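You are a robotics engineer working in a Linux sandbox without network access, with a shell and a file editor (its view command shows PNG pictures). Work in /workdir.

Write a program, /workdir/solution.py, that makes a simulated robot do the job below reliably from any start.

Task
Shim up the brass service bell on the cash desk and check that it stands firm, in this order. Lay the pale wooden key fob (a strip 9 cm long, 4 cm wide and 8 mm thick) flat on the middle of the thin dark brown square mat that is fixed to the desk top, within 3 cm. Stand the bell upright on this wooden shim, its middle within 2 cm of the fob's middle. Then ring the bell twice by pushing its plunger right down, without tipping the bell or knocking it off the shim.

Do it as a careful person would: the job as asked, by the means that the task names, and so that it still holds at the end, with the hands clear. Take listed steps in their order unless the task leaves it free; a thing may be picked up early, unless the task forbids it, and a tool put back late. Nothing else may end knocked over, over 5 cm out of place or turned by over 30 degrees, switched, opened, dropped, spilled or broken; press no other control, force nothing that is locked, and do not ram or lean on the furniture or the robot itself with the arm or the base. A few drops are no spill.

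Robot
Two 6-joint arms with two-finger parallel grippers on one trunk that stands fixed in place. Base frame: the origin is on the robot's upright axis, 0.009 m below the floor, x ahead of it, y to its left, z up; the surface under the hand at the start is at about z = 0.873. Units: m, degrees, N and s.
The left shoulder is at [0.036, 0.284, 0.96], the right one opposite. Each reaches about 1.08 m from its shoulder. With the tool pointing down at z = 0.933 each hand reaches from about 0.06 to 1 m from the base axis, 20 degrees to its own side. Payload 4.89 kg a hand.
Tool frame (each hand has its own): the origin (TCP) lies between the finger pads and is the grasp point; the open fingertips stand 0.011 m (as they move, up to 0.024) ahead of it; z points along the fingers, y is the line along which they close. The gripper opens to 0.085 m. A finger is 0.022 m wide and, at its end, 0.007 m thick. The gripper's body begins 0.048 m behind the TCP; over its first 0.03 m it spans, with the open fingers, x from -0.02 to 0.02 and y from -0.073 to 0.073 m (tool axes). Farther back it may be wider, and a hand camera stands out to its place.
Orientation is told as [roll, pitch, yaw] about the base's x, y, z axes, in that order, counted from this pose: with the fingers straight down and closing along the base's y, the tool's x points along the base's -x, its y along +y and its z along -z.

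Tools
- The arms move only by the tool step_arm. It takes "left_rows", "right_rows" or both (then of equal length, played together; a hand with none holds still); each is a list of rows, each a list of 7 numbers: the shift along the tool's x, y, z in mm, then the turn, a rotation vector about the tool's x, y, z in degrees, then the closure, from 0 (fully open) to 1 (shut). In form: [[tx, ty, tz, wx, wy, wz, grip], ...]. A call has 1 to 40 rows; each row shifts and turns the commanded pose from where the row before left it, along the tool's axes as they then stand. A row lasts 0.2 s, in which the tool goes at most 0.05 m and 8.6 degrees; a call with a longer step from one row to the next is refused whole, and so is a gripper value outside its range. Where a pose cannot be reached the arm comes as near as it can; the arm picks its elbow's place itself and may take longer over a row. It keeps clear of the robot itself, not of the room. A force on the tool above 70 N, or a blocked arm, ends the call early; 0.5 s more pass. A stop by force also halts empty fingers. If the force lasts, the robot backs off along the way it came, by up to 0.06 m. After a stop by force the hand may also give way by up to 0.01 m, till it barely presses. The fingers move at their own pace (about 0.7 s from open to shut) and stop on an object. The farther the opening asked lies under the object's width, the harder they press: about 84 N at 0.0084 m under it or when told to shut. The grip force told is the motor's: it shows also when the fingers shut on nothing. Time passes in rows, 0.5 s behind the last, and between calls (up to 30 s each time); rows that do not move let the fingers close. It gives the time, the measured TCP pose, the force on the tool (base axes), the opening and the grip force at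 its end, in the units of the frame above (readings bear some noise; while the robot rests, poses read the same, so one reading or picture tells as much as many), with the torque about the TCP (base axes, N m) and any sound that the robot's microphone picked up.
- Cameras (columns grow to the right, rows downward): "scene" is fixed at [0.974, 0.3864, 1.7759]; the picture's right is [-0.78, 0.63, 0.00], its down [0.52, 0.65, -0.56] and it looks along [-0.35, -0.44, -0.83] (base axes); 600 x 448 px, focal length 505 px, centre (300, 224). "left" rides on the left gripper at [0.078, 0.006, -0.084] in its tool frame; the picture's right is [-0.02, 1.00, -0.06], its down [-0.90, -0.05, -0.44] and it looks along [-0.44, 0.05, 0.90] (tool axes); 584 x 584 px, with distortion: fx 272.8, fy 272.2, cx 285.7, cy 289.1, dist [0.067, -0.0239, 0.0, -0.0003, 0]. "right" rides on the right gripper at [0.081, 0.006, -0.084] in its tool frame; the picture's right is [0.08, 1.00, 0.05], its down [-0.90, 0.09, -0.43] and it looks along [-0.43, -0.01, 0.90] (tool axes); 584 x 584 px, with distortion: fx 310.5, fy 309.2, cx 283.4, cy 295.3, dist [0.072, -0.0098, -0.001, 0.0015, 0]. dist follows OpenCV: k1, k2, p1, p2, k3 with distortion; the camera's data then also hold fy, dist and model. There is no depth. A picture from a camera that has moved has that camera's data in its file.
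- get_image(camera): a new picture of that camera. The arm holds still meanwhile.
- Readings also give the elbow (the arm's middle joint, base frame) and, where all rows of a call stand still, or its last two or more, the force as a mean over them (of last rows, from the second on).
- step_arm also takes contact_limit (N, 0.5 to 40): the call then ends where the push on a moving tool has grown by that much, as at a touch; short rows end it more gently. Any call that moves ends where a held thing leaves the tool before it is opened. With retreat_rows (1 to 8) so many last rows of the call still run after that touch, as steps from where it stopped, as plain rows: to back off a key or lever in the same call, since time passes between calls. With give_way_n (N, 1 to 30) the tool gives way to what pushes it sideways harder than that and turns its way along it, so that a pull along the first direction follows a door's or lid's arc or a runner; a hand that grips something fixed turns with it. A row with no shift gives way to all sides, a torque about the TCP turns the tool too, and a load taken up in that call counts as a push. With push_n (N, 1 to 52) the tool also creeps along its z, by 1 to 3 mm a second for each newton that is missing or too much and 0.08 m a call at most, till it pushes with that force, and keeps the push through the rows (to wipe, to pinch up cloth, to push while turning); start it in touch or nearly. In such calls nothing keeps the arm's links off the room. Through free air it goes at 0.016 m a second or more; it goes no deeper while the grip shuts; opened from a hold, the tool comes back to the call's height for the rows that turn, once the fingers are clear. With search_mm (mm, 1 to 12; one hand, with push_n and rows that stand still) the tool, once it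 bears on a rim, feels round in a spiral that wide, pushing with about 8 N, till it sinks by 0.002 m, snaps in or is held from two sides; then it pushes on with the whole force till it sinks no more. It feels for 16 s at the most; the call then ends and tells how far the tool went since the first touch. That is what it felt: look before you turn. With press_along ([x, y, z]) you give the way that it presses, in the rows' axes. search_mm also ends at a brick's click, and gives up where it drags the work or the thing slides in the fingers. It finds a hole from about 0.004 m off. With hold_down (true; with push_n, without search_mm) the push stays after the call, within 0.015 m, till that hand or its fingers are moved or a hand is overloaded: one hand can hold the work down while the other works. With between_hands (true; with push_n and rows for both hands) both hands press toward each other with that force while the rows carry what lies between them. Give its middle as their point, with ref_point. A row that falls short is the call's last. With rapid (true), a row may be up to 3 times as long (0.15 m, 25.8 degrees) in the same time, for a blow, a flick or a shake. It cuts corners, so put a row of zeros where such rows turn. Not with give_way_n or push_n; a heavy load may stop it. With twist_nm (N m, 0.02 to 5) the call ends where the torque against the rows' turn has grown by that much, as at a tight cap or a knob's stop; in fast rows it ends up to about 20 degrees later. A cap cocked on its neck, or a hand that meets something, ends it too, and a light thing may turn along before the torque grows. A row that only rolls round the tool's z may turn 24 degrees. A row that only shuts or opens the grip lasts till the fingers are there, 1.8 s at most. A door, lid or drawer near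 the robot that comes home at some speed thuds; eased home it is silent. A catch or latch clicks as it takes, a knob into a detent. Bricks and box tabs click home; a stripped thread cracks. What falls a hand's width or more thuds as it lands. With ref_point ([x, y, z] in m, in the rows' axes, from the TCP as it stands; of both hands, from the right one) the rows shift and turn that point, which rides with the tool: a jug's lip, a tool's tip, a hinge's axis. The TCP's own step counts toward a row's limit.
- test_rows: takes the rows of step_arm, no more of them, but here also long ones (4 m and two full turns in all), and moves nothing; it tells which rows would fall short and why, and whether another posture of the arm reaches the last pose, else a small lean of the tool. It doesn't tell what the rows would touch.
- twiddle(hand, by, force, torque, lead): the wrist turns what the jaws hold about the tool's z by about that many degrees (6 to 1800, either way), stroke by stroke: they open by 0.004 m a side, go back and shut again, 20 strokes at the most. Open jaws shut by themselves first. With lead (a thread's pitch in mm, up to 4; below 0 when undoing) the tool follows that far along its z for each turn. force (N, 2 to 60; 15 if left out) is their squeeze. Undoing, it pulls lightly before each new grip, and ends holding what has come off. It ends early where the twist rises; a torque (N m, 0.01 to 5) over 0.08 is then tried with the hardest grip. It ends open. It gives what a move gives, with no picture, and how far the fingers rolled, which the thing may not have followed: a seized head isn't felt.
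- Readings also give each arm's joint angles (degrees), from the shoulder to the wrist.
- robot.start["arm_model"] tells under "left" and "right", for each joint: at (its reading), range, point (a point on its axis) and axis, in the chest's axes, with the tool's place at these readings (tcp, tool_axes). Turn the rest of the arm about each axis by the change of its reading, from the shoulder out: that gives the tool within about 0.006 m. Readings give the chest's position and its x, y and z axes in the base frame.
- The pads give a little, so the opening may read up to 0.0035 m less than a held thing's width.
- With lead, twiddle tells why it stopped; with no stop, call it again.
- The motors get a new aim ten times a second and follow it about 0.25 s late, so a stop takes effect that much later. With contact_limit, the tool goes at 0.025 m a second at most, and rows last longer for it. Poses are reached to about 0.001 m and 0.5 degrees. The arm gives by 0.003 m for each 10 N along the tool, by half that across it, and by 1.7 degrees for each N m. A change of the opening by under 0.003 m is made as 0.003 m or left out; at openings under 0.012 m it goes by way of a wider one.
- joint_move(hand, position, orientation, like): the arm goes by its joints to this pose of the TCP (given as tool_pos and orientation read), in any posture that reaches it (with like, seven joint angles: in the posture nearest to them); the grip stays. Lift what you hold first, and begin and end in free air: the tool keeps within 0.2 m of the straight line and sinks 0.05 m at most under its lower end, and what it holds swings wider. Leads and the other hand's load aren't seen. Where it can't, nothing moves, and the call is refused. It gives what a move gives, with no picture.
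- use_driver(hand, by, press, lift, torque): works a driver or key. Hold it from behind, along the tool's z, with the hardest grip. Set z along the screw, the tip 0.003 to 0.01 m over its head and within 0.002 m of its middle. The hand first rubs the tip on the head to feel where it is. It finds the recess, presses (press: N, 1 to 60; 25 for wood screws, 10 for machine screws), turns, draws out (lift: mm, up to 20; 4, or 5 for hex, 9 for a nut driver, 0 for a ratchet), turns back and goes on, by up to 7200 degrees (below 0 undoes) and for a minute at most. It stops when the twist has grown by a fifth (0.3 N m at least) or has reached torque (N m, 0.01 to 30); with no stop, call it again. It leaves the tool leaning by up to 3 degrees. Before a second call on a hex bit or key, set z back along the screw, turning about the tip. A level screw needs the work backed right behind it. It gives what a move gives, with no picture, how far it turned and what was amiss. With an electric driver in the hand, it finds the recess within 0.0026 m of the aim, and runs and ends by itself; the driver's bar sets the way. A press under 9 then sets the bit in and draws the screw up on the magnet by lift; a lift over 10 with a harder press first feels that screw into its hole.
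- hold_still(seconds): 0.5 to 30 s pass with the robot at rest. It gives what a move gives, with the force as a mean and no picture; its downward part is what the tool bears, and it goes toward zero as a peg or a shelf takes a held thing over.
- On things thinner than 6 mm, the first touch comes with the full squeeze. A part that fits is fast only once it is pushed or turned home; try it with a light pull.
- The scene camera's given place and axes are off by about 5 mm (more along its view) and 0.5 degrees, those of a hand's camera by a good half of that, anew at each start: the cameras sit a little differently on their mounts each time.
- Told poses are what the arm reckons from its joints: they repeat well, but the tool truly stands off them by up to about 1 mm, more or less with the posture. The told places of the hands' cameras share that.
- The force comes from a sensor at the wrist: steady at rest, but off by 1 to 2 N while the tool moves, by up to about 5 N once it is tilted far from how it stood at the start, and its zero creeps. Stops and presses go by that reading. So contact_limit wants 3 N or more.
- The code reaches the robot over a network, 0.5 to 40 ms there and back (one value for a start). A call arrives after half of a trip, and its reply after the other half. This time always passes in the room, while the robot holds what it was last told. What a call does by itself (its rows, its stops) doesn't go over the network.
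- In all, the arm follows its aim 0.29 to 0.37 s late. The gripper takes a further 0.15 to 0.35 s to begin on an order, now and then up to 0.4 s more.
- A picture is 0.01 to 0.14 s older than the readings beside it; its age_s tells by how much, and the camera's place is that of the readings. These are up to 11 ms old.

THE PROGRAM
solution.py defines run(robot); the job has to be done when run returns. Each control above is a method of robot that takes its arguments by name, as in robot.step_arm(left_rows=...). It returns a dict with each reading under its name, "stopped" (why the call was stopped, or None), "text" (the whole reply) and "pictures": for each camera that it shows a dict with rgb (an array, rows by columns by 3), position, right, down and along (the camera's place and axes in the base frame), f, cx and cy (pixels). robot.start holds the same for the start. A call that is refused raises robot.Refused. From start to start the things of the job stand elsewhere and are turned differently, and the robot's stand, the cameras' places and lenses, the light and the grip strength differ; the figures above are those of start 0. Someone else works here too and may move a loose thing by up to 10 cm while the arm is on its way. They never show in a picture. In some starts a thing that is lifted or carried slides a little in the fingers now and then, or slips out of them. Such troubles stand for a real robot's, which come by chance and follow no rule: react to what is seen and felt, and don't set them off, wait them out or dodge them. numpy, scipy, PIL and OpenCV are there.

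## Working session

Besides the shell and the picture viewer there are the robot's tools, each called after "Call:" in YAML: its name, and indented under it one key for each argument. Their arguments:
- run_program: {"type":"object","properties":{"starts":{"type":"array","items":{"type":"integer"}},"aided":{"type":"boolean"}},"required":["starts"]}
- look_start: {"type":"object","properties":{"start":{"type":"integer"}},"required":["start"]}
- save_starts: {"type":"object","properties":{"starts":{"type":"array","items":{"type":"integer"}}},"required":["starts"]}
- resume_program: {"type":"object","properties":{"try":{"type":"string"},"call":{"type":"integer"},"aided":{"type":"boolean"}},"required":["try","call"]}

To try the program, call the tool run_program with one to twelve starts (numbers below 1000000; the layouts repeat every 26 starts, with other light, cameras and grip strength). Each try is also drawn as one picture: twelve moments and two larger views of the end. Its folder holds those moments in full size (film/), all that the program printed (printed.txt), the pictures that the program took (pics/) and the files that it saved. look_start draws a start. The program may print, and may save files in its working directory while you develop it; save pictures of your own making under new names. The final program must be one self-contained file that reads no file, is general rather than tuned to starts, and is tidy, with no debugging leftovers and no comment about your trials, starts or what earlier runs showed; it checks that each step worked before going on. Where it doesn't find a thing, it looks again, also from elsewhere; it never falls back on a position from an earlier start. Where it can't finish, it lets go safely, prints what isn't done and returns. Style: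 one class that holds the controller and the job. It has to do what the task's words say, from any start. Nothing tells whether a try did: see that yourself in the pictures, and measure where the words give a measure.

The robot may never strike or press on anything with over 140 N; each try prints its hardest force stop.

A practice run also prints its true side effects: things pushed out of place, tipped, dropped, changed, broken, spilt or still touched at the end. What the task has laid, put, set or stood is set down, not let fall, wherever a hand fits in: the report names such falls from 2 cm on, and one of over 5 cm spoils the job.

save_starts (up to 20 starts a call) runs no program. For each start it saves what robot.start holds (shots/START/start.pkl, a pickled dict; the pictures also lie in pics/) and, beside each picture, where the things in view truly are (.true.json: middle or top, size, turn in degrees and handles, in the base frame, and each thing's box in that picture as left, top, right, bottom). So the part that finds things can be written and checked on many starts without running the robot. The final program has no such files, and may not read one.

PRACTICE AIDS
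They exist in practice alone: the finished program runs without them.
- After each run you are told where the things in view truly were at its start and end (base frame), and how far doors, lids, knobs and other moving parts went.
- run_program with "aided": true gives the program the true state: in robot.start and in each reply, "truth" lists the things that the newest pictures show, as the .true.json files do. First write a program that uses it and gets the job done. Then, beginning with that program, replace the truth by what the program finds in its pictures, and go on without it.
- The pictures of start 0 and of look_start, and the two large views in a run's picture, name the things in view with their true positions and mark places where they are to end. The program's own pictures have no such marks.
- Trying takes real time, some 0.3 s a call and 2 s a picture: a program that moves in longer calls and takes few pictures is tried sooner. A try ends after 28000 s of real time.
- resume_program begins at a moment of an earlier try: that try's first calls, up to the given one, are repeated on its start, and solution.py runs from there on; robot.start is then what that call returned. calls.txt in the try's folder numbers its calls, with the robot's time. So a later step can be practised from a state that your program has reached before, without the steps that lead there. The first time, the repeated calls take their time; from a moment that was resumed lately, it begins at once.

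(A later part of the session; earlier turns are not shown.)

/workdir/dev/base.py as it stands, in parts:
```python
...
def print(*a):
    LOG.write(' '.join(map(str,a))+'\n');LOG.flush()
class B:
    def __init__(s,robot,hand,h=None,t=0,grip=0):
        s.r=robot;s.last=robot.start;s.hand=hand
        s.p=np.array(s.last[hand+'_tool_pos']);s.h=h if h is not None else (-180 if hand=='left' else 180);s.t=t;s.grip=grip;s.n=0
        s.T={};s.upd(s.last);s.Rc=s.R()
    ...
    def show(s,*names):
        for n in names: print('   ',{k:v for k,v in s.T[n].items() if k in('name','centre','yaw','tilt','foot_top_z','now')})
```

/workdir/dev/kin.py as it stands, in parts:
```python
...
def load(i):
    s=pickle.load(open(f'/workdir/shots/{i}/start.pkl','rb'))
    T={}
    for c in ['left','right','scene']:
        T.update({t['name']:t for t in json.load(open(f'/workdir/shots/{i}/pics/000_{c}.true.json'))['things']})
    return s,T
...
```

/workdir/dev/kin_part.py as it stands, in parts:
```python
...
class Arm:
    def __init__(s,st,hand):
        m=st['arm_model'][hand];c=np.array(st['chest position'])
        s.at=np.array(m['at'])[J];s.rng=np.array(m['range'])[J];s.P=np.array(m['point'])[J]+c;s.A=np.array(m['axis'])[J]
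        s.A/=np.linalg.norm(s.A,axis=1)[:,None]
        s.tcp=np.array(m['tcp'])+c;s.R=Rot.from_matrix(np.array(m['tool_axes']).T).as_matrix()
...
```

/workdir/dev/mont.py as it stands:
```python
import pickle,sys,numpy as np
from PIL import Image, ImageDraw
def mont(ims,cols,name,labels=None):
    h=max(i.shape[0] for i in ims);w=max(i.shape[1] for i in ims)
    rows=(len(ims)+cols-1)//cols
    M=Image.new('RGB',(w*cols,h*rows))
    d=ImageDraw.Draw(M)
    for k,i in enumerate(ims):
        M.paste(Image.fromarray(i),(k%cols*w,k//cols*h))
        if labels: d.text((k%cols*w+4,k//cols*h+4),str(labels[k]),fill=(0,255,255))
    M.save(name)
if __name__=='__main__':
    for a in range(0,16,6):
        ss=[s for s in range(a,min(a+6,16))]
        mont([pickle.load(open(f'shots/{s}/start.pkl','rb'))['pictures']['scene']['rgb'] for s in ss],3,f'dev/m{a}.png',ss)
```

Call:
run_program:
  starts: [1,3,5,6,8,10,12,14,15]
  aided: true

```text
start 1: the program ran to its end; ended at 33 s after 21 calls; force stops 0; side effects: none; picture: runs/005_start1/film.png
truly, at the start (base frame, m): wooden key fob middle [0.491, -0.019, 0.936], turned -8.0 degrees; label deactivator pad top [0.977, -0.08, 0.934], turned -89.0 degrees; service bell middle [0.769, 0.0, 0.955], turned -98.0 degrees; service bell plunger middle [0.769, 0.0, 0.984], slid to -0.0 (shut 0.0, open 0.003); near desk security case lid middle [0.46, -0.157, 0.994], turned to -0.0 degrees (shut 0.0, open 105.0); bearing box middle [0.531, 0.147, 0.944], turned 8.0 degrees; gift card middle [0.456, 0.067, 0.932], turned -14.0 degrees; sunglasses middle [0.469, -0.156, 0.957], turned -83.0 degrees; security case middle [0.46, -0.157, 0.962], turned -83.0 degrees; surf wax box middle [0.705, 0.179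, 0.975], turned 124.0 degrees; rubber stamp middle [0.652, -0.004, 0.972], turned -35.0 degrees; ink pad middle [0.582, -0.129, 0.939], turned -95.0 degrees; sunblock tin middle [0.819, 0.21, 0.944], turned -99.0 degrees
truly, at the end (base frame, m): wooden key fob middle [0.491, -0.019, 0.936], turned -8.0 degrees; label deactivator pad top [0.977, -0.08, 0.934], turned -89.0 degrees; service bell middle [0.769, 0.0, 0.955], turned -98.0 degrees; service bell plunger middle [0.769, 0.0, 0.984], slid to -0.0 (shut 0.0, open 0.003); near desk security case lid middle [0.46, -0.157, 0.994], turned to -0.0 degrees (shut 0.0, open 105.0); gift card middle [0.456, 0.067, 0.932], turned -14.0 degrees; sunglasses middle [0.469, -0.156, 0.957], turned -83.0 degrees; security case middle [0.46, -0.157, 0.962], turned -83.0 degrees; ink pad middle [0.582, -0.129, 0.939], turned -95.0 degrees; rubber stamp middle [0.652, -0.004, 0.972], turned -35.0 degrees; bearing box middle [0.531, 0.147, 0.944], turned 8.0 degrees; surf wax box middle [0.705, 0.179, 0.975], turned 124.0 degrees; loyalty card middle [0.773, -0.137, 0.932], turned 1.0 degrees; sunblock tin middle [0.819, 0.21, 0.944], turned -99.0 degrees
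truly, parts that move: service bell plunger slides from 0 (shut) to 3 (open) mm: -0 at the start, -0 to -0 on the way, -0 at the end; near desk security case lid turns from 0 (shut) to 105 (open) degrees: -0 at the start, -0 to -0 on the way, -0 at the end

start 3: the program ran to its end; ended at 34 s after 21 calls; force stops 0; side effects: none; picture: runs/005_start3/film.png
truly, at the start (base frame, m): wooden key fob middle [0.582, -0.211, 0.862], turned 42.0 degrees; label deactivator pad top [0.971, 0.018, 0.86], turned -50.0 degrees; service bell middle [0.791, -0.066, 0.879], turned -31.0 degrees; service bell plunger middle [0.791, -0.066, 0.906], slid to -0.0 (shut 0.0, open 0.003); near desk security case lid middle [0.653, -0.316, 0.915], turned to -0.0 degrees (shut 0.0, open 105.0); sunglasses middle [0.659, -0.313, 0.884], turned -62.0 degrees; security case middle [0.653, -0.316, 0.885], turned -62.0 degrees; rubber stamp middle [0.657, -0.159, 0.895], turned -32.0 degrees; bearing box middle [0.585, -0.091, 0.869], turned 66.0 degrees; gift card middle [0.449, -0.081, 0.859], turned 59.0 degrees; surf wax box middle [0.627, 0.062, 0.887], turned 49.0 degrees; sunblock tin middle [0.747, 0.125, 0.87], turned 82.0 degrees; ink pad middle [0.776, -0.279, 0.865], turned -12.0 degrees; bank card middle [0.808, 0.199, 0.859], turned 27.0 degrees
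truly, at the end (base frame, m): wooden key fob middle [0.582, -0.211, 0.862], turned 42.0 degrees; label deactivator pad top [0.971, 0.018, 0.86], turned -50.0 degrees; service bell middle [0.791, -0.066, 0.879], turned -31.0 degrees; service bell plunger middle [0.791, -0.066, 0.906], slid to -0.0 (shut 0.0, open 0.003); rubber stamp middle [0.657, -0.159, 0.895], turned -32.0 degrees; near desk security case lid middle [0.653, -0.316, 0.915], turned to -0.0 degrees (shut 0.0, open 105.0); sunglasses middle [0.659, -0.313, 0.884], turned -62.0 degrees; security case middle [0.653, -0.316, 0.885], turned -62.0 degrees; bearing box middle [0.585, -0.091, 0.869], turned 66.0 degrees; gift card middle [0.449, -0.081, 0.859], turned 59.0 degrees; ink pad middle [0.776, -0.279, 0.865], turned -12.0 degrees; surf wax box middle [0.627, 0.062, 0.887], turned 49.0 degrees; loyalty card middle [0.858, -0.137, 0.859], turned 40.0 degrees; sunblock tin middle [0.747, 0.125, 0.87], turned 82.0 degrees; near desk top drawer middle [0.892, -0.329, 0.721], slid to 0.0279 (shut 0.0, open 0.372)
truly, parts that move: service bell plunger slides from 0 (shut) to 3 (open) mm: -0 at the start, -0 to -0 on the way, -0 at the end; near desk security case lid turns from 0 (shut) to 105 (open) degrees: -0 at the start, -0 to -0 on the way, -0 at the end; near desk top drawer slides from 0 (shut) to 372 (open) mm: 27.9 at the start, 27.9 to 27.9 on the way, 27.9 at the end

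start 5: the program ran to its end; ended at 33 s after 21 calls; force stops 0; side effects: none; picture: runs/005_start5/film.png
truly, at the start (base frame, m): wooden key fob middle [0.592, -0.07, 0.883], turned 64.0 degrees; label deactivator pad top [0.937, 0.245, 0.881], turned -38.0 degrees; service bell middle [0.755, 0.135, 0.9], turned -38.0 degrees; service bell plunger middle [0.755, 0.135, 0.928], slid to -0.0 (shut 0.0, open 0.003); gift card middle [0.476, -0.015, 0.88], turned 26.0 degrees; bearing box middle [0.532, 0.075, 0.891], turned 21.0 degrees; surf wax box middle [0.648, 0.164, 0.892], turned 49.0 degrees; near desk security case lid middle [0.679, -0.178, 0.937], turned to -0.0 degrees (shut 0.0, open 105.0); rubber stamp middle [0.635, 0.041, 0.917], turned -72.0 degrees; sunblock tin middle [0.702, 0.278, 0.891], turned 151.0 degrees; sunglasses middle [0.685, -0.173, 0.904], turned -46.0 degrees; security case middle [0.679, -0.178, 0.907], turned -46.0 degrees; bank card middle [0.702, 0.372, 0.88], turned 39.0 degrees; ink pad middle [0.798, -0.014, 0.886], turned -20.0 degrees
truly, at the end (base frame, m): wooden key fob middle [0.592, -0.07, 0.883], turned 64.0 degrees; label deactivator pad top [0.937, 0.245, 0.881], turned -38.0 degrees; service bell middle [0.755, 0.135, 0.9], turned -38.0 degrees; service bell plunger middle [0.755, 0.135, 0.928], slid to -0.0 (shut 0.0, open 0.003); near desk security case lid middle [0.679, -0.178, 0.937], turned to -0.0 degrees (shut 0.0, open 105.0); rubber stamp middle [0.635, 0.041, 0.917], turned -72.0 degrees; sunglasses middle [0.685, -0.173, 0.904], turned -46.0 degrees; security case middle [0.679, -0.178, 0.907], turned -46.0 degrees; gift card middle [0.476, -0.015, 0.88],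 turned 26.0 degrees; bearing box middle [0.532, 0.075, 0.891], turned 21.0 degrees; ink pad middle [0.798, -0.014, 0.886], turned -20.0 degrees; surf wax box middle [0.648, 0.164, 0.892], turned 49.0 degrees; loyalty card middle [0.856, 0.065, 0.88], turned 52.0 degrees; sunblock tin middle [0.702, 0.278, 0.891], turned 151.0 degrees; near desk top drawer middle [0.907, -0.103, 0.739], slid to 0.0 (shut 0.0, open 0.383)
truly, parts that move: service bell plunger slides from 0 (shut) to 3 (open) mm: -0 at the start, -0 to -0 on the way, -0 at the end; near desk security case lid turns from 0 (shut) to 105 (open) degrees: -0 at the start, -0 to -0 on the way, -0 at the end; near desk receipt printer lid turns from 0 (shut) to 100 (open) degrees: -0 at the start, -0 to -0 on the way, -0 at the end; near desk top drawer slides from 0 (shut) to 383 (open) mm: 0 at the start, 0 to 0 on the way, 0 at the end

start 6: the program ran to its end; ended at 32 s after 21 calls; force stops 0; side effects: none; picture: runs/005_start6/film.png
truly, at the start (base frame, m): wooden key fob middle [0.524, -0.1, 0.858], turned 47.0 degrees; label deactivator pad top [0.915, 0.157, 0.856], turned -47.0 degrees; service bell middle [0.72, 0.077, 0.875], turned -43.0 degrees; service bell plunger middle [0.72, 0.077, 0.902], slid to -0.0 (shut 0.0, open 0.003); near desk security case lid middle [0.622, -0.188, 0.911], turned to -0.0 degrees (shut 0.0, open 105.0); surf wax box middle [0.651, 0.175, 0.88], turned 9.0 degrees; sunblock tin middle [0.626, 0.264, 0.865], turned -6.0 degrees; sunglasses middle [0.627, -0.182, 0.879], turned -45.0 degrees; security case middle [0.622, -0.188, 0.881], turned -45.0 degrees; bearing box middle [0.469, 0.057, 0.865], turned 14.0 degrees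; rubber stamp middle [0.652, 0.001, 0.891], turned 8.0 degrees; gift card middle [0.448, -0.032, 0.854], turned 45.0 degrees; bank card middle [0.775, 0.248, 0.854], turned 81.0 degrees; ink pad middle [0.73, -0.078, 0.861], turned -103.0 degrees
truly, at the end (base frame, m): wooden key fob middle [0.524, -0.1, 0.858], turned 47.0 degrees; label deactivator pad top [0.915, 0.157, 0.856], turned -47.0 degrees; service bell middle [0.72, 0.077, 0.875], turned -43.0 degrees; service bell plunger middle [0.72, 0.077, 0.902], slid to -0.0 (shut 0.0, open 0.003); near desk security case lid middle [0.622, -0.188, 0.911], turned to -0.0 degrees (shut 0.0, open 105.0); gift card middle [0.448, -0.032, 0.854], turned 45.0 degrees; sunglasses middle [0.627, -0.182, 0.879], turned -45.0 degrees; security case middle [0.622, -0.188, 0.881], turned -45.0 degrees; rubber stamp middle [0.652, 0.001, 0.891], turned 8.0 degrees; bearing box middle [0.469, 0.057, 0.865], turned 14.0 degrees; ink pad middle [0.73, -0.078, 0.861], turned -103.0 degrees; surf wax box middle [0.651, 0.175, 0.88], turned 9.0 degrees; loyalty card middle [0.808, -0.006, 0.854], turned 43.0 degrees; sunblock tin middle [0.626, 0.264, 0.865], turned -6.0 degrees; near desk top drawer middle [0.832, -0.177, 0.715], slid to 0.0 (shut 0.0, open 0.377); bank card middle [0.775, 0.248, 0.854], turned 81.0 degrees
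truly, parts that move: service bell plunger slides from 0 (shut) to 3 (open) mm: -0 at the start, -0 to -0 on the way, -0 at the end; near desk security case lid turns from 0 (shut) to 105 (open) degrees: -0 at the start, -0 to -0 on the way, -0 at the end; near desk top drawer slides from 0 (shut) to 377 (open) mm: 0 at the start, 0 to 0 on the way, 0 at the end

start 8: the program ran to its end; ended at 32 s after 21 calls; force stops 0; side effects: none; picture: runs/005_start8/film.png
truly, at the start (base frame, m): wooden key fob middle [0.619, -0.171, 0.874], turned 44.0 degrees; label deactivator pad top [0.986, 0.124, 0.872], turned -43.0 degrees; service bell middle [0.815, 0.029, 0.891], turned -47.0 degrees; service bell plunger middle [0.815, 0.029, 0.919], slid to -0.0 (shut 0.0, open 0.003); near desk security case lid middle [0.704, -0.27, 0.928], turned to -0.0 degrees (shut 0.0, open 105.0); sunblock tin middle [0.698, 0.182, 0.882], turned -1.0 degrees; surf wax box middle [0.702, 0.067, 0.911], turned 171.0 degrees; sunglasses middle [0.709, -0.264, 0.896], turned -39.0 degrees; security case middle [0.704, -0.27, 0.898], turned -39.0 degrees; gift card middle [0.477, -0.055, 0.871], turned 18.0 degrees; bearing box middle [0.579, 0.001, 0.882], turned 25.0 degrees; bank card middle [0.832, 0.262, 0.871], turned 65.0 degrees; rubber stamp middle [0.758, -0.039, 0.907], turned -67.0 degrees; ink pad middle [0.835, -0.144, 0.877], turned -91.0 degrees
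truly, at the end (base frame, m): wooden key fob middle [0.619, -0.171, 0.874], turned 44.0 degrees; label deactivator pad top [0.986, 0.124, 0.872], turned -43.0 degrees; service bell middle [0.815, 0.029, 0.891], turned -47.0 degrees; service bell plunger middle [0.815, 0.029, 0.919], slid to -0.0 (shut 0.0, open 0.003); near desk security case lid middle [0.704, -0.27, 0.928], turned to -0.0 degrees (shut 0.0, open 105.0); sunglasses middle [0.709, -0.264, 0.896], turned -39.0 degrees; security case middle [0.704, -0.27, 0.898], turned -39.0 degrees; bearing box middle [0.579, 0.001, 0.882], turned 25.0 degrees; rubber stamp middle [0.758, -0.039, 0.907], turned -67.0 degrees; gift card middle [0.477, -0.055, 0.871], turned 18.0 degrees; ink pad middle [0.835, -0.144, 0.877], turned -91.0 degrees; surf wax box middle [0.702, 0.067, 0.911], turned 171.0 degrees; loyalty card middle [0.891, -0.046, 0.871], turned 47.0 degrees; sunblock tin middle [0.698, 0.182, 0.882], turned -1.0 degrees
truly, parts that move: service bell plunger slides from 0 (shut) to 3 (open) mm: -0 at the start, -0 to -0 on the way, -0 at the end; near desk security case lid turns from 0 (shut) to 105 (open) degrees: -0 at the start, -0 to -0 on the way, -0 at the end

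start 10: the program ran to its end; ended at 34 s after 21 calls; force stops 0; side effects: none; picture: runs/005_start10/film.png
truly, at the start (base frame, m): wooden key fob middle [0.487, -0.004, 0.939], turned -12.0 degrees; label deactivator pad top [0.982, -0.06, 0.937], turned -87.0 degrees; service bell middle [0.787, 0.001, 0.958], turned -85.0 degrees; service bell plunger middle [0.787, 0.001, 0.988], slid to -0.0 (shut 0.0, open 0.003); near desk security case lid middle [0.468, -0.178, 0.998], turned to -0.0 degrees (shut 0.0, open 105.0); sunglasses middle [0.476, -0.178, 0.961], turned -88.0 degrees; security case middle [0.468, -0.178, 0.965], turned -88.0 degrees; bearing box middle [0.556, 0.103, 0.948], turned 46.0 degrees; ink pad middle [0.613, -0.127, 0.942], turned -39.0 degrees; gift card middle [0.448, 0.112, 0.936], turned -11.0 degrees; surf wax box middle [0.686, 0.093, 0.948], turned -29.0 degrees; rubber stamp middle [0.667, -0.008, 0.975], turned -89.0 degrees; loyalty card middle [0.779, -0.124, 0.935], turned 3.0 degrees; sunblock tin middle [0.82, 0.222, 0.948], turned -47.0 degrees
truly, at the end (base frame, m): wooden key fob middle [0.487, -0.004, 0.939], turned -12.0 degrees; label deactivator pad top [0.982, -0.06, 0.937], turned -87.0 degrees; service bell middle [0.787, 0.001, 0.958], turned -85.0 degrees; service bell plunger middle [0.787, 0.001, 0.988], slid to -0.0 (shut 0.0, open 0.003); bearing box middle [0.556, 0.103, 0.948], turned 46.0 degrees; gift card middle [0.448, 0.112, 0.936], turned -11.0 degrees; near desk security case lid middle [0.468, -0.178, 0.998], turned to -0.0 degrees (shut 0.0, open 105.0); sunglasses middle [0.476, -0.178, 0.961], turned -88.0 degrees; security case middle [0.468, -0.178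, 0.965], turned -88.0 degrees; rubber stamp middle [0.667, -0.008, 0.975], turned -89.0 degrees; ink pad middle [0.613, -0.127, 0.942], turned -39.0 degrees; surf wax box middle [0.686, 0.093, 0.948], turned -29.0 degrees; loyalty card middle [0.779, -0.124, 0.935], turned 3.0 degrees; sunblock tin middle [0.82, 0.222, 0.948], turned -47.0 degrees
truly, parts that move: service bell plunger slides from 0 (shut) to 3 (open) mm: -0 at the start, -0 to -0 on the way, -0 at the end; near desk security case lid turns from 0 (shut) to 105 (open) degrees: -0 at the start, -0 to -0 on the way, -0 at the end

start 12: the program ran to its end; ended at 31 s after 21 calls; force stops 0; side effects: none; picture: runs/005_start12/film.png
truly, at the start (base frame, m): wooden key fob middle [0.569, -0.238, 0.887], turned 58.0 degrees; label deactivator pad top [0.969, 0.027, 0.885], turned -47.0 degrees; service bell middle [0.792, -0.053, 0.904], turned -66.0 degrees; service bell plunger middle [0.792, -0.053, 0.932], slid to -0.0 (shut 0.0, open 0.003); near desk security case lid middle [0.654, -0.368, 0.941], turned to -0.0 degrees (shut 0.0, open 105.0); sunglasses middle [0.661, -0.363, 0.907], turned -58.0 degrees; security case middle [0.654, -0.368, 0.911], turned -58.0 degrees; surf wax box middle [0.615, 0.059, 0.895], turned 62.0 degrees; sunblock tin middle [0.732, 0.101, 0.895], turned -24.0 degrees; rubber stamp middle [0.66, -0.134, 0.921], turned -61.0 degrees; ink pad middle [0.82, -0.276, 0.89], turned -44.0 degrees; bank card middle [0.759, 0.193, 0.883], turned 36.0 degrees; bearing box middle [0.627, -0.049, 0.894], turned 16.0 degrees; gift card middle [0.45, -0.089, 0.883], turned -7.0 degrees
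truly, at the end (base frame, m): wooden key fob middle [0.569, -0.238, 0.887], turned 58.0 degrees; label deactivator pad top [0.969, 0.027, 0.885], turned -47.0 degrees; service bell middle [0.792, -0.053, 0.904], turned -66.0 degrees; service bell plunger middle [0.792, -0.053, 0.932], slid to -0.0 (shut 0.0, open 0.003); near desk security case lid middle [0.654, -0.368, 0.941], turned to -0.0 degrees (shut 0.0, open 105.0); rubber stamp middle [0.66, -0.134, 0.921], turned -61.0 degrees; sunglasses middle [0.661, -0.363, 0.907], turned -58.0 degrees; security case middle [0.654, -0.368, 0.911], turned -58.0 degrees; bearing box middle [0.627, -0.049, 0.894], turned 16.0 degrees; gift card middle [0.45, -0.089, 0.883], turned -7.0 degrees; ink pad middle [0.82, -0.276, 0.89], turned -44.0 degrees; surf wax box middle [0.615, 0.059, 0.895], turned 62.0 degrees; loyalty card middle [0.859, -0.14, 0.883], turned 43.0 degrees; sunblock tin middle [0.732, 0.101, 0.895], turned -24.0 degrees
truly, parts that move: service bell plunger slides from 0 (shut) to 3 (open) mm: -0 at the start, -0 to -0 on the way, -0 at the end; near desk security case lid turns from 0 (shut) to 105 (open) degrees: -0 at the start, -0 to -0 on the way, -0 at the end

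start 14: the program ran to its end; ended at 32 s after 21 calls; force stops 0; side effects: none; picture: runs/005_start14/film.png
truly, at the start (base frame, m): wooden key fob middle [0.561, -0.167, 0.896], turned 62.0 degrees; label deactivator pad top [0.951, 0.094, 0.895], turned -46.0 degrees; service bell middle [0.778, 0.006, 0.914], turned -49.0 degrees; service bell plunger middle [0.778, 0.006, 0.942], slid to -0.0 (shut 0.0, open 0.003); near desk security case lid middle [0.646, -0.306, 0.951], turned to -0.0 degrees (shut 0.0, open 105.0); sunglasses middle [0.65, -0.3, 0.916], turned -34.0 degrees; security case middle [0.646, -0.306, 0.921], turned -34.0 degrees; surf wax box middle [0.663, 0.082, 0.931], turned 137.0 degrees; rubber stamp middle [0.632, -0.081, 0.93], turned -59.0 degrees; bearing box middle [0.493, 0.01, 0.904], turned 74.0 degrees; ink pad middle [0.739, -0.165, 0.9], turned 6.0 degrees; sunblock tin middle [0.724, 0.188, 0.905], turned -77.0 degrees; gift card middle [0.452, -0.08, 0.893], turned 33.0 degrees; bank card middle [0.821, 0.205, 0.893], turned 11.0 degrees; loyalty card middle [0.845, -0.075, 0.893], turned 44.0 degrees
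truly, at the end (base frame, m): wooden key fob middle [0.561, -0.167, 0.896], turned 62.0 degrees; label deactivator pad top [0.951, 0.094, 0.895], turned -46.0 degrees; service bell middle [0.778, 0.006, 0.914], turned -49.0 degrees; service bell plunger middle [0.778, 0.006, 0.942], slid to -0.0 (shut 0.0, open 0.003); rubber stamp middle [0.632, -0.081, 0.93], turned -59.0 degrees; near desk security case lid middle [0.646, -0.306, 0.951], turned to -0.0 degrees (shut 0.0, open 105.0); gift card middle [0.452, -0.08, 0.893], turned 33.0 degrees; sunglasses middle [0.65, -0.3, 0.916], turned -34.0 degrees; security case middle [0.646, -0.306, 0.921], turned -34.0 degrees; ink pad middle [0.739, -0.165, 0.9], turned 6.0 degrees; bearing box middle [0.493, 0.01, 0.904], turned 74.0 degrees; surf wax box middle [0.663, 0.082, 0.931], turned 137.0 degrees; loyalty card middle [0.845, -0.075, 0.893], turned 44.0 degrees; sunblock tin middle [0.724, 0.188, 0.905], turned -77.0 degrees
truly, parts that move: service bell plunger slides from 0 (shut) to 3 (open) mm: -0 at the start, -0 to -0 on the way, -0 at the end; near desk security case lid turns from 0 (shut) to 105 (open) degrees: -0 at the start, -0 to -0 on the way, -0 at the end

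start 15: the program ran to its end; ended at 32 s after 21 calls; force stops 0; side effects: none; picture: runs/005_start15/film.png
truly, at the start (base frame, m): wooden key fob middle [0.539, -0.079, 0.877], turned 43.0 degrees; label deactivator pad top [0.921, 0.185, 0.875], turned -46.0 degrees; service bell middle [0.742, 0.087, 0.894], turned -32.0 degrees; service bell plunger middle [0.742, 0.087, 0.922], slid to -0.0 (shut 0.0, open 0.003); near desk security case lid middle [0.632, -0.176, 0.931], turned to -0.0 degrees (shut 0.0, open 105.0); sunglasses middle [0.639, -0.174, 0.897], turned -76.0 degrees; security case middle [0.632, -0.176, 0.901], turned -76.0 degrees; rubber stamp middle [0.658, -0.05, 0.91], turned -19.0 degrees; sunblock tin middle [0.681, 0.286, 0.884], turned -61.0 degrees; surf wax box middle [0.656, 0.136, 0.912], turned -124.0 degrees; bearing box middle [0.516, 0.054, 0.884], turned -1.0 degrees; gift card middle [0.427, 0.018, 0.873], turned 44.0 degrees; ink pad middle [0.772, -0.082, 0.88], turned -61.0 degrees; bank card middle [0.735, 0.355, 0.873], turned -6.0 degrees
truly, at the end (base frame, m): wooden key fob middle [0.539, -0.079, 0.877], turned 43.0 degrees; label deactivator pad top [0.921, 0.185, 0.875], turned -46.0 degrees; service bell middle [0.742, 0.087, 0.894], turned -32.0 degrees; service bell plunger middle [0.742, 0.087, 0.922], slid to -0.0 (shut 0.0, open 0.003); near desk security case lid middle [0.632, -0.176, 0.931], turned to -0.0 degrees (shut 0.0, open 105.0); rubber stamp middle [0.658, -0.05, 0.91], turned -19.0 degrees; security case middle [0.632, -0.176, 0.901], turned -76.0 degrees; sunglasses middle [0.639, -0.174, 0.897], turned -76.0 degrees; bearing box middle [0.516, 0.054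, 0.884], turned -1.0 degrees; gift card middle [0.427, 0.018, 0.873], turned 44.0 degrees; surf wax box middle [0.656, 0.136, 0.912], turned -124.0 degrees; ink pad middle [0.772, -0.082, 0.88], turned -61.0 degrees; loyalty card middle [0.816, 0.016, 0.873], turned 44.0 degrees; sunblock tin middle [0.681, 0.286, 0.884], turned -61.0 degrees; near desk top drawer middle [0.846, -0.158, 0.732], slid to 0.0 (shut 0.0, open 0.385)
truly, parts that move: service bell plunger slides from 0 (shut) to 3 (open) mm: -0 at the start, -0 to -0 on the way, -0 at the end; near desk security case lid turns from 0 (shut) to 105 (open) degrees: -0 at the start, -0 to -0 on the way, -0 at the end; near desk top drawer slides from 0 (shut) to 385 (open) mm: 0 at the start, 0 to 0 on the way, 0 at the end
```

```bash
cd /workdir; cat > dev/p_head.py <<'E'
"""Lay the key fob on the mat, stand the service bell on it and ring the bell twice.

The mat lies beyond the reach of a hand that points straight down, so the hand
works leaning outward with its camera on top. A pose is [x, y, z, heading, lean]:
the TCP, the compass direction in which the fingers lean, and by how much.
Lengths are in metres, angles in degrees and forces in newtons.
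"""
from itertools import combinations, product
from types import SimpleNamespace

import cv2
import numpy as np
from scipy import ndimage
from scipy.optimize import least_squares
from scipy.spatial.transform import Rotation

UP = np.array([0.0, 0.0, 1.0])
SIDE = {"left": 1, "right": -1}
JOINTS = [0, 1, 3, 4, 5, 6]  # of the seven readings, those that are real joints
JAW_OPEN = 0.085
FINGER_HALF_WIDTH = 0.011

MAT_THICKNESS = 0.002
MAT_SIDES = np.arange(0.128, 0.175, 0.006)
FOB_SIZE = np.array([0.09, 0.04])
FOB_THICKNESS = 0.008
BELL_RADII = (0.0365, 0.0395, 0.0425)
# The bell's shape in units of its radius: (radius, height) along the profile, and the plunger.
BELL_PROFILE = np.array([(1.0, 0.0), (1.0, 0.13), (0.94, 0.33), (0.87, 0.52), (0.76, 0.71),
                         (0.62, 0.86), (0.45, 0.98), (0.22, 1.07)])
PLUNGER_TOP = 1.35
PLUNGER_SIDE = 0.31


class Failed(Exception):
    """A step of the job can't be done."""


def way(heading):
    """Level unit vector(s) of a heading."""
    angle = np.radians(heading)
    return np.stack([np.cos(angle), np.sin(angle), np.zeros_like(angle)], -1)


def tool_axes(heading, lean):
    """The tool's x, y and z axes as columns."""
    cos, sin = np.cos(np.radians(lean)), np.sin(np.radians(lean))
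    ahead = way(heading)
    return np.stack([cos * ahead + sin * UP, way(heading - 90.0), sin * ahead - cos * UP], 1)


def fingertip(width):
    """How far the fingertips stand ahead of the TCP; they swing forward as they shut."""
    return np.sqrt(0.057 ** 2 - (width / 2 - 0.005) ** 2) - 0.0324


def hand_boxes(width):
    """Boxes (low corner, high corner) in tool axes that enclose fingers, links and body."""
    jaw, tip = width / 2, fingertip(width)
    half = [(0.011, jaw, jaw + 0.009, tip - 0.02, tip),
            (0.012, jaw, jaw + 0.016, tip - 0.04, tip - 0.02),
            (0.02, max(jaw - 0.018, 0.0), jaw + 0.031, tip - 0.066, tip - 0.04),
            (0.02, 0.0, 0.073, -0.1, tip - 0.066),
            (0.038, 0.0, 0.045, -0.16, -0.058)]
    boxes = [((-x, y0, z0), (x, y1, z1)) for x, y0, y1, z0, z1 in half]
    boxes += [((-x, -y1, z0), (x, -y0, z1)) for x, y0, y1, z0, z1 in half]
    return np.array(boxes)


def blur(image, sigma):
    return cv2.GaussianBlur(image, (0, 0), sigma)


class BellShimmer:
    """Sees the desk, drives the arms and does the job."""

    def __init__(self, robot):
        self.robot = robot
        self.reading = robot.start
        self.mounts = {camera: np.zeros(6) for camera in ("scene", "left", "right")}
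        self.desk = None
E
cat > dev/p_cam.py <<'E'

    # ------------------------------------------------------------------ cameras

    def make_view(self, camera, picture):
        """A picture in log colours, with its camera and the pixels that the hand leaves free."""
        view = SimpleNamespace(
            camera=camera, place=np.array(picture["position"], float),
            axes=np.array([picture[k] for k in ("right", "down", "along")], float).T,
            focal=(picture["f"], picture.get("fy", picture["f"])),
            centre=(picture["cx"], picture["cy"]), dist=picture.get("dist", np.zeros(5)),
            image=np.log(np.asarray(picture["rgb"], np.float32) + 12))
        view.free = np.zeros(view.image.shape[:2], np.uint8)
        view.free[2:-2, 2:-2] = 1
        if camera in SIDE:
            place, axes = self.measured(camera)
            for low, high in hand_boxes(self.reading[camera + "_width"]):
                corners = np.array(list(product(*zip(low - 0.002, high + 0.002))))
                pixels = self.project(view, place + corners @ axes.T)
                cv2.fillConvexPoly(view.free, cv2.convexHull(pixels.astype(np.int32)), 0)
        return view

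    def look(self, camera=None):
        camera = camera or self.hand
        return self.make_view(camera, self.robot.get_image(camera=camera)["pictures"][camera])

    def eye(self, view):
        """The camera's place and axes, corrected for how it sits on its mount."""
        mount = self.mounts[view.camera]
        return view.place + view.axes @ mount[:3], view.axes @ cv2.Rodrigues(mount[3:])[0]

    def project(self, view, points):
        place, axes = self.eye(view)
        local = (points - place) @ axes
        depth = np.maximum(local[..., 2], 0.005)
        x, y = local[..., 0] / depth, local[..., 1] / depth
        k1, k2, p1, p2, k3 = view.dist
        r2 = np.minimum(x * x + y * y, 3.0)
        gain = 1 + r2 * (k1 + r2 * (k2 + r2 * k3)) + np.clip(2 * (p1 * y + p2 * x), -0.1, 0.1)
        pixels = np.stack([x * gain + p2 * r2, y * gain + p1 * r2], -1) * view.focal + view.centre
        return np.clip(pixels, -8000, 8000).astype(np.float32)

    def sample(self, view, points, spacing=0.0):
        """Colours at a 2-D array of points that lie `spacing` apart, and which are in sight."""
        pixels = self.project(view, points)
        stride = spacing * view.focal[0] / abs(view.place[2] - points[0, 0, 2])
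        image = blur(view.image, 0.4 * stride) if stride > 1 else view.image
        return (cv2.remap(image, pixels, None, cv2.INTER_LINEAR, borderMode=cv2.BORDER_REPLICATE),
                cv2.remap(view.free, pixels, None, cv2.INTER_NEAREST) > 0)

    @staticmethod
    def grid(middle, half, spacing):
        """A level square of points around a middle; rows run along x, columns along y."""
        steps = np.arange(-round(half / spacing), round(half / spacing) + 1) * spacing
        x, y = np.meshgrid(steps, steps, indexing="ij")
        return np.stack([x, y, np.zeros_like(x)], -1) + middle

    def texture(self, view, points, spacing):
        """The fine pattern that a view shows on a grid, and where it is in sight."""
        colours, seen = self.sample(view, points, spacing)
        grey = colours.mean(2)
        return blur(grey, 0.7) - blur(grey, 2.5), ndimage.binary_erosion(seen, iterations=2)

    def find_desk(self, views, heights):
        """The height at which the views' patterns agree best."""
        scores = []
        for height in heights:
            points = self.grid([*WORK_MIDDLE, height], WORK_HALF, 0.005)
            patterns = [np.tanh(pattern / 0.08) * seen
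                        for pattern, seen in (self.texture(v, points, 0.005) for v in views)]
            scores.append((sum(patterns) ** 2).sum() / sum((p ** 2).sum() for p in patterns))
        return heights[int(np.argmax(scores))]

    def calibrate(self, views):
        """Refine the camera mounts and the desk height from marks on the desk seen twice."""
        spacing, half, slack = 0.00125, 12, 12
        points = self.grid([*WORK_MIDDLE, self.desk], WORK_HALF, spacing)
        flats = [self.texture(view, points, spacing) for view in views]
        whole = [ndimage.minimum_filter(seen, 2 * half + 1) for _, seen in flats]
        inner = np.zeros(points.shape[:2], bool)
        inner[half + slack:-half - slack, half + slack:-half - slack] = True
        pairs = []
        for i, j in combinations(range(len(views)), 2):
            shared = (whole[i] & whole[j] & inner).astype(np.uint8)
            marks = cv2.goodFeaturesToTrack(flats[i][0], 80, 0.002, 12, mask=shared, blockSize=7)
            spots = []
            for col, row in [] if marks is None else marks[:, 0].astype(int):
                patch, field = (flats[k][0][row - r:row + r + 1, col - r:col + r + 1]
                                for k, r in ((i, half), (j, half + slack)))
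                shift = self.match(patch, field)
                if shift is not None:
                    spots.append([points[row, col], points[row, col] + [*shift * spacing, 0]])
            if spots:
                pairs.append([(views[k], (seen - self.eye(views[k])[0]) @ self.eye(views[k])[1])
                              for k, seen in zip((i, j), np.swapaxes(spots, 0, 1))])

        def misses(values, noise):
            self.mounts = dict(zip(self.mounts, values[1:].reshape(3, 6) * MOUNT_PLAY))
            self.desk = points[0, 0, 2] + 0.01 * values[0]
            errors = [values]
            for pair in pairs:
                hits = []
                for view, rays in pair:
                    place, axes = self.eye(view)
                    rays = rays @ axes.T
                    hits.append(place + rays * (self.desk + PRINT_HEIGHT - place[2]) / rays[:, 2:])
                gaps = (hits[0] - hits[1])[:, :2] / noise
                size = (gaps ** 2).sum(1, keepdims=True)
                errors.append((gaps / np.sqrt(1 + size / 4)).ravel())
            return np.concatenate(errors)

        values = np.r_[0.0, (np.array(list(self.mounts.values())) / MOUNT_PLAY).ravel()]
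        for noise in (0.004, 0.0015, 0.0006, 0.0004):
            values = least_squares(misses, values, args=(noise,), max_nfev=25).x
        misses(values, 1.0)

    @staticmethod
    def match(patch, field):
        """Where a patch lies in a field, in cells from its middle; None if it isn't there."""
        fit = cv2.matchTemplate(field, patch, cv2.TM_CCOEFF_NORMED)
        row, col = np.unravel_index(fit.argmax(), fit.shape)
        if fit.max() < 0.75 or min(row, col) == 0 or max(row, col) == len(fit) - 1:
            return None
        fine = [(a - c) / (2 * (a - 2 * b + c) - 1e-9)
                for a, b, c in (fit[row - 1:row + 2, col], fit[row, col - 1:col + 2])]
        return np.array([row, col]) + fine - len(fit) // 2

    def measured(self, hand):
        turn = Rotation.from_euler("xyz", self.reading[hand + "_orientation"], degrees=True)
        return np.array(self.reading[hand + "_tool_pos"]), turn.as_matrix() * [-1, 1, -1]
E
python3 - <<'E'
s=open('/workdir/dev/p_head.py').read()
s=s.replace("FINGER_HALF_WIDTH = 0.011\n","""FINGER_HALF_WIDTH = 0.011
WORK_MIDDLE, WORK_HALF = (0.76, 0.0), 0.46  # the square before the robot that is searched
# How far the scene, left and right cameras may sit off their told poses (m and radians).
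MOUNT_PLAY = np.outer([1.0, 0.6, 0.6], [0.005, 0.005, 0.008, 0.009, 0.009, 0.009])
PRINT_HEIGHT = 0.001  # most marks on the desk are on cards and labels
""")
open('/workdir/dev/p_head.py','w').write(s)
E
cat > dev/off.py <<'E'
import sys,pickle,glob,time,os,numpy as np,cv2
sys.path.insert(0,'/workdir/dev')
from mont import mont
from types import SimpleNamespace
np.set_printoptions(precision=1,suppress=True,linewidth=200)
src=''.join(open(f'/workdir/dev/{p}.py').read() for p in ['p_head','p_cam','p_find','p_map','p_move','p_job'] if os.path.exists(f'/workdir/dev/{p}.py'))
open('/workdir/dev/sol.py','w').write(src)
from sol import *
def loadrun(d,n=99):
    st=int(d.split('start')[-1])
    start=pickle.load(open(d+'/start.pkl' if os.path.exists(d+'/start.pkl') else f'/workdir/shots/{st}/start.pkl','rb'))
    J=BellShimmer(SimpleNamespace(start=start))
    V=[J.make_view(c,p) for c,p in start['pictures'].items()]
    for v,p in zip(V,start['pictures'].values()): v.rgb=p['rgb'];v.tag='start'
    for f in sorted(glob.glob(d+'/v*.pkl'))[:n]:
        k=pickle.load(open(f,'rb'));J.reading=k['read'];v=J.make_view(k['cam'],k['pic']);v.T=k['T'];v.tag=k['tag'];v.rgb=k['pic']['rgb'];v.k=k;V.append(v)
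    for v in V[:3]: v.T=V[3].T
    return J,V
def calibrated(d):
    J,V=loadrun(d)
    if os.path.exists(d+'/cal.p'): J.desk,J.mounts=pickle.load(open(d+'/cal.p','rb'))
    return J,V
RUNS=sorted(glob.glob('/workdir/runs/00[45]_*'))
E
cat > dev/t1.py <<'E'
from off import *
for d in RUNS:
    J,V=loadrun(d);z=V[3].T['service bell']['foot_top_z'][0]
    top=min(J.robot.start[h+'_tool_pos'][2] for h in SIDE)
    t=time.time();J.desk=J.find_desk(V[:8],top-np.arange(.15,.42,.006));z0=J.desk;t1=time.time()
    J.calibrate(V[:8]);z1=J.desk;m1=dict(J.mounts);t2=time.time()
    J.calibrate(V[:11] if '005' in d else V[:9])
    print(d[-10:],'dz',np.array([z0-z,z1-z,J.desk-z])*1000,'t',round(t1-t,1),round(t2-t1,1),'L',m1['left']*1000,J.mounts['left']*1000,'R',m1['right']*1000)
    pickle.dump((J.desk,J.mounts),open(d+'/cal.p','wb'))
J,V=calibrated(RUNS[0])
ims=[]
for i in [4,9,10,18,23,2]:
    im=V[i].rgb.copy();c,_=cv2.findContours(V[i].free,cv2.RETR_LIST,cv2.CHAIN_APPROX_NONE);cv2.drawContours(im,c,-1,(0,255,0),2);ims.append(cv2.resize(im,None,fx=.6,fy=.6))
mont(ims,3,'/workdir/dev/show.png')
E
cd dev; python3 t1.py
```

```text
04_start13 dz [3.3 0.7 1.2] t 1.6 2.1 L [ 2.8  1.8 -4.9 -1.8  1.2 -0.5] [ 2.   1.8 -5.6 -1.9  2.9  0. ] R [-2.   0.  -4.  -2.   4.1  2.8]
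004_start7 dz [6.4 1.2 1.4] t 1.6 1.6 L [ 1.2  2.3 -0.1  0.1  2.3  4.4] [ 1.1  2.3 -0.2 -0.1  2.5  4.4] R [-1.6  2.8 -1.7  3.5  2.8 -0.2]
005_start1 dz [ 4.4 -2.1  0.2] t 1.4 2.0 L [ 1.4  3.   5.4  0.6 -1.3  2.7] [ 0.9  2.   2.9 -1.7  1.   3.2] R [ 3.   1.9  0.4 -3.9  0.8  0.3]
05_start10 dz [2.9 0.  0.7] t 1.4 2.0 L [ 0.6 -1.3 -3.1 -3.2  7.8 -0.5] [ 1.  -1.4 -3.8 -3.3  7.1 -0.4] R [-0.4 -1.7 -1.8 -4.6 -3.2 -0.7]
05_start12 dz [5.1 0.2 0. ] t 1.6 1.9 L [ 2.2 -1.5 -0.8  0.9  3.8 -2. ] [ 1.8 -1.3 -0.5  1.4  4.4 -1.4] R [ 1.1  1.5  2.5 -1.3 -5.7 -0.5]
05_start14 dz [ 0.9 -3.7 -2.3] t 1.6 2.0 L [ 1.3  0.9 -0.8  6.9 -0.5  1.4] [ 0.7  0.1 -2.6  5.   1.2  0.9] R [-0.9 -0.5  1.3  1.5  4.3 -2.1]
05_start15 dz [1.5 4.9 4.9] t 1.5 2.1 L [-1.7 -1.8 -7.8 -2.8  4.4  3.9] [-3.1 -1.6 -8.2 -2.3  7.5  3.9] R [-3.7  0.8 -2.5 -4.1  1.1  3.7]
005_start3 dz [3.5 1.3 1.5] t 1.5 1.7 L [ 2.8 -0.8 -5.6 -3.   3.  -4. ] [ 2.1 -1.  -5.8 -3.5  4.4 -3.5] R [-1.1  2.1 -1.6 -5.2  3.3  1.9]
005_start5 dz [10.8 -0.5  0.4] t 1.5 2.4 L [ 2.5  0.6  1.9 -2.6 -0.6 -1.2] [ 2.   0.5  0.4 -2.9  1.2 -1.3] R [-5.1  4.5 -5.   6.6  5.4  4.1]
005_start6 dz [12.3 -0.4 -0. ] t 1.5 2.0 L [ 0.3  0.7  2.  -5.1 -3.5  0.8] [-0.5  0.2  1.1 -6.  -1.3 -0.2] R [ 0.1  0.3 -4.2 -4.9  1.1 -0.6]
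005_start8 dz [6.8 1.6 1. ] t 1.5 1.8 L [ 2.5  4.5  1.  -0.1  1.5 -3.1] [ 2.8  4.7  1.4  0.5  1.2 -3.4] R [ 1.3  1.  -6.3 -5.8  0.2 -0.1]
```

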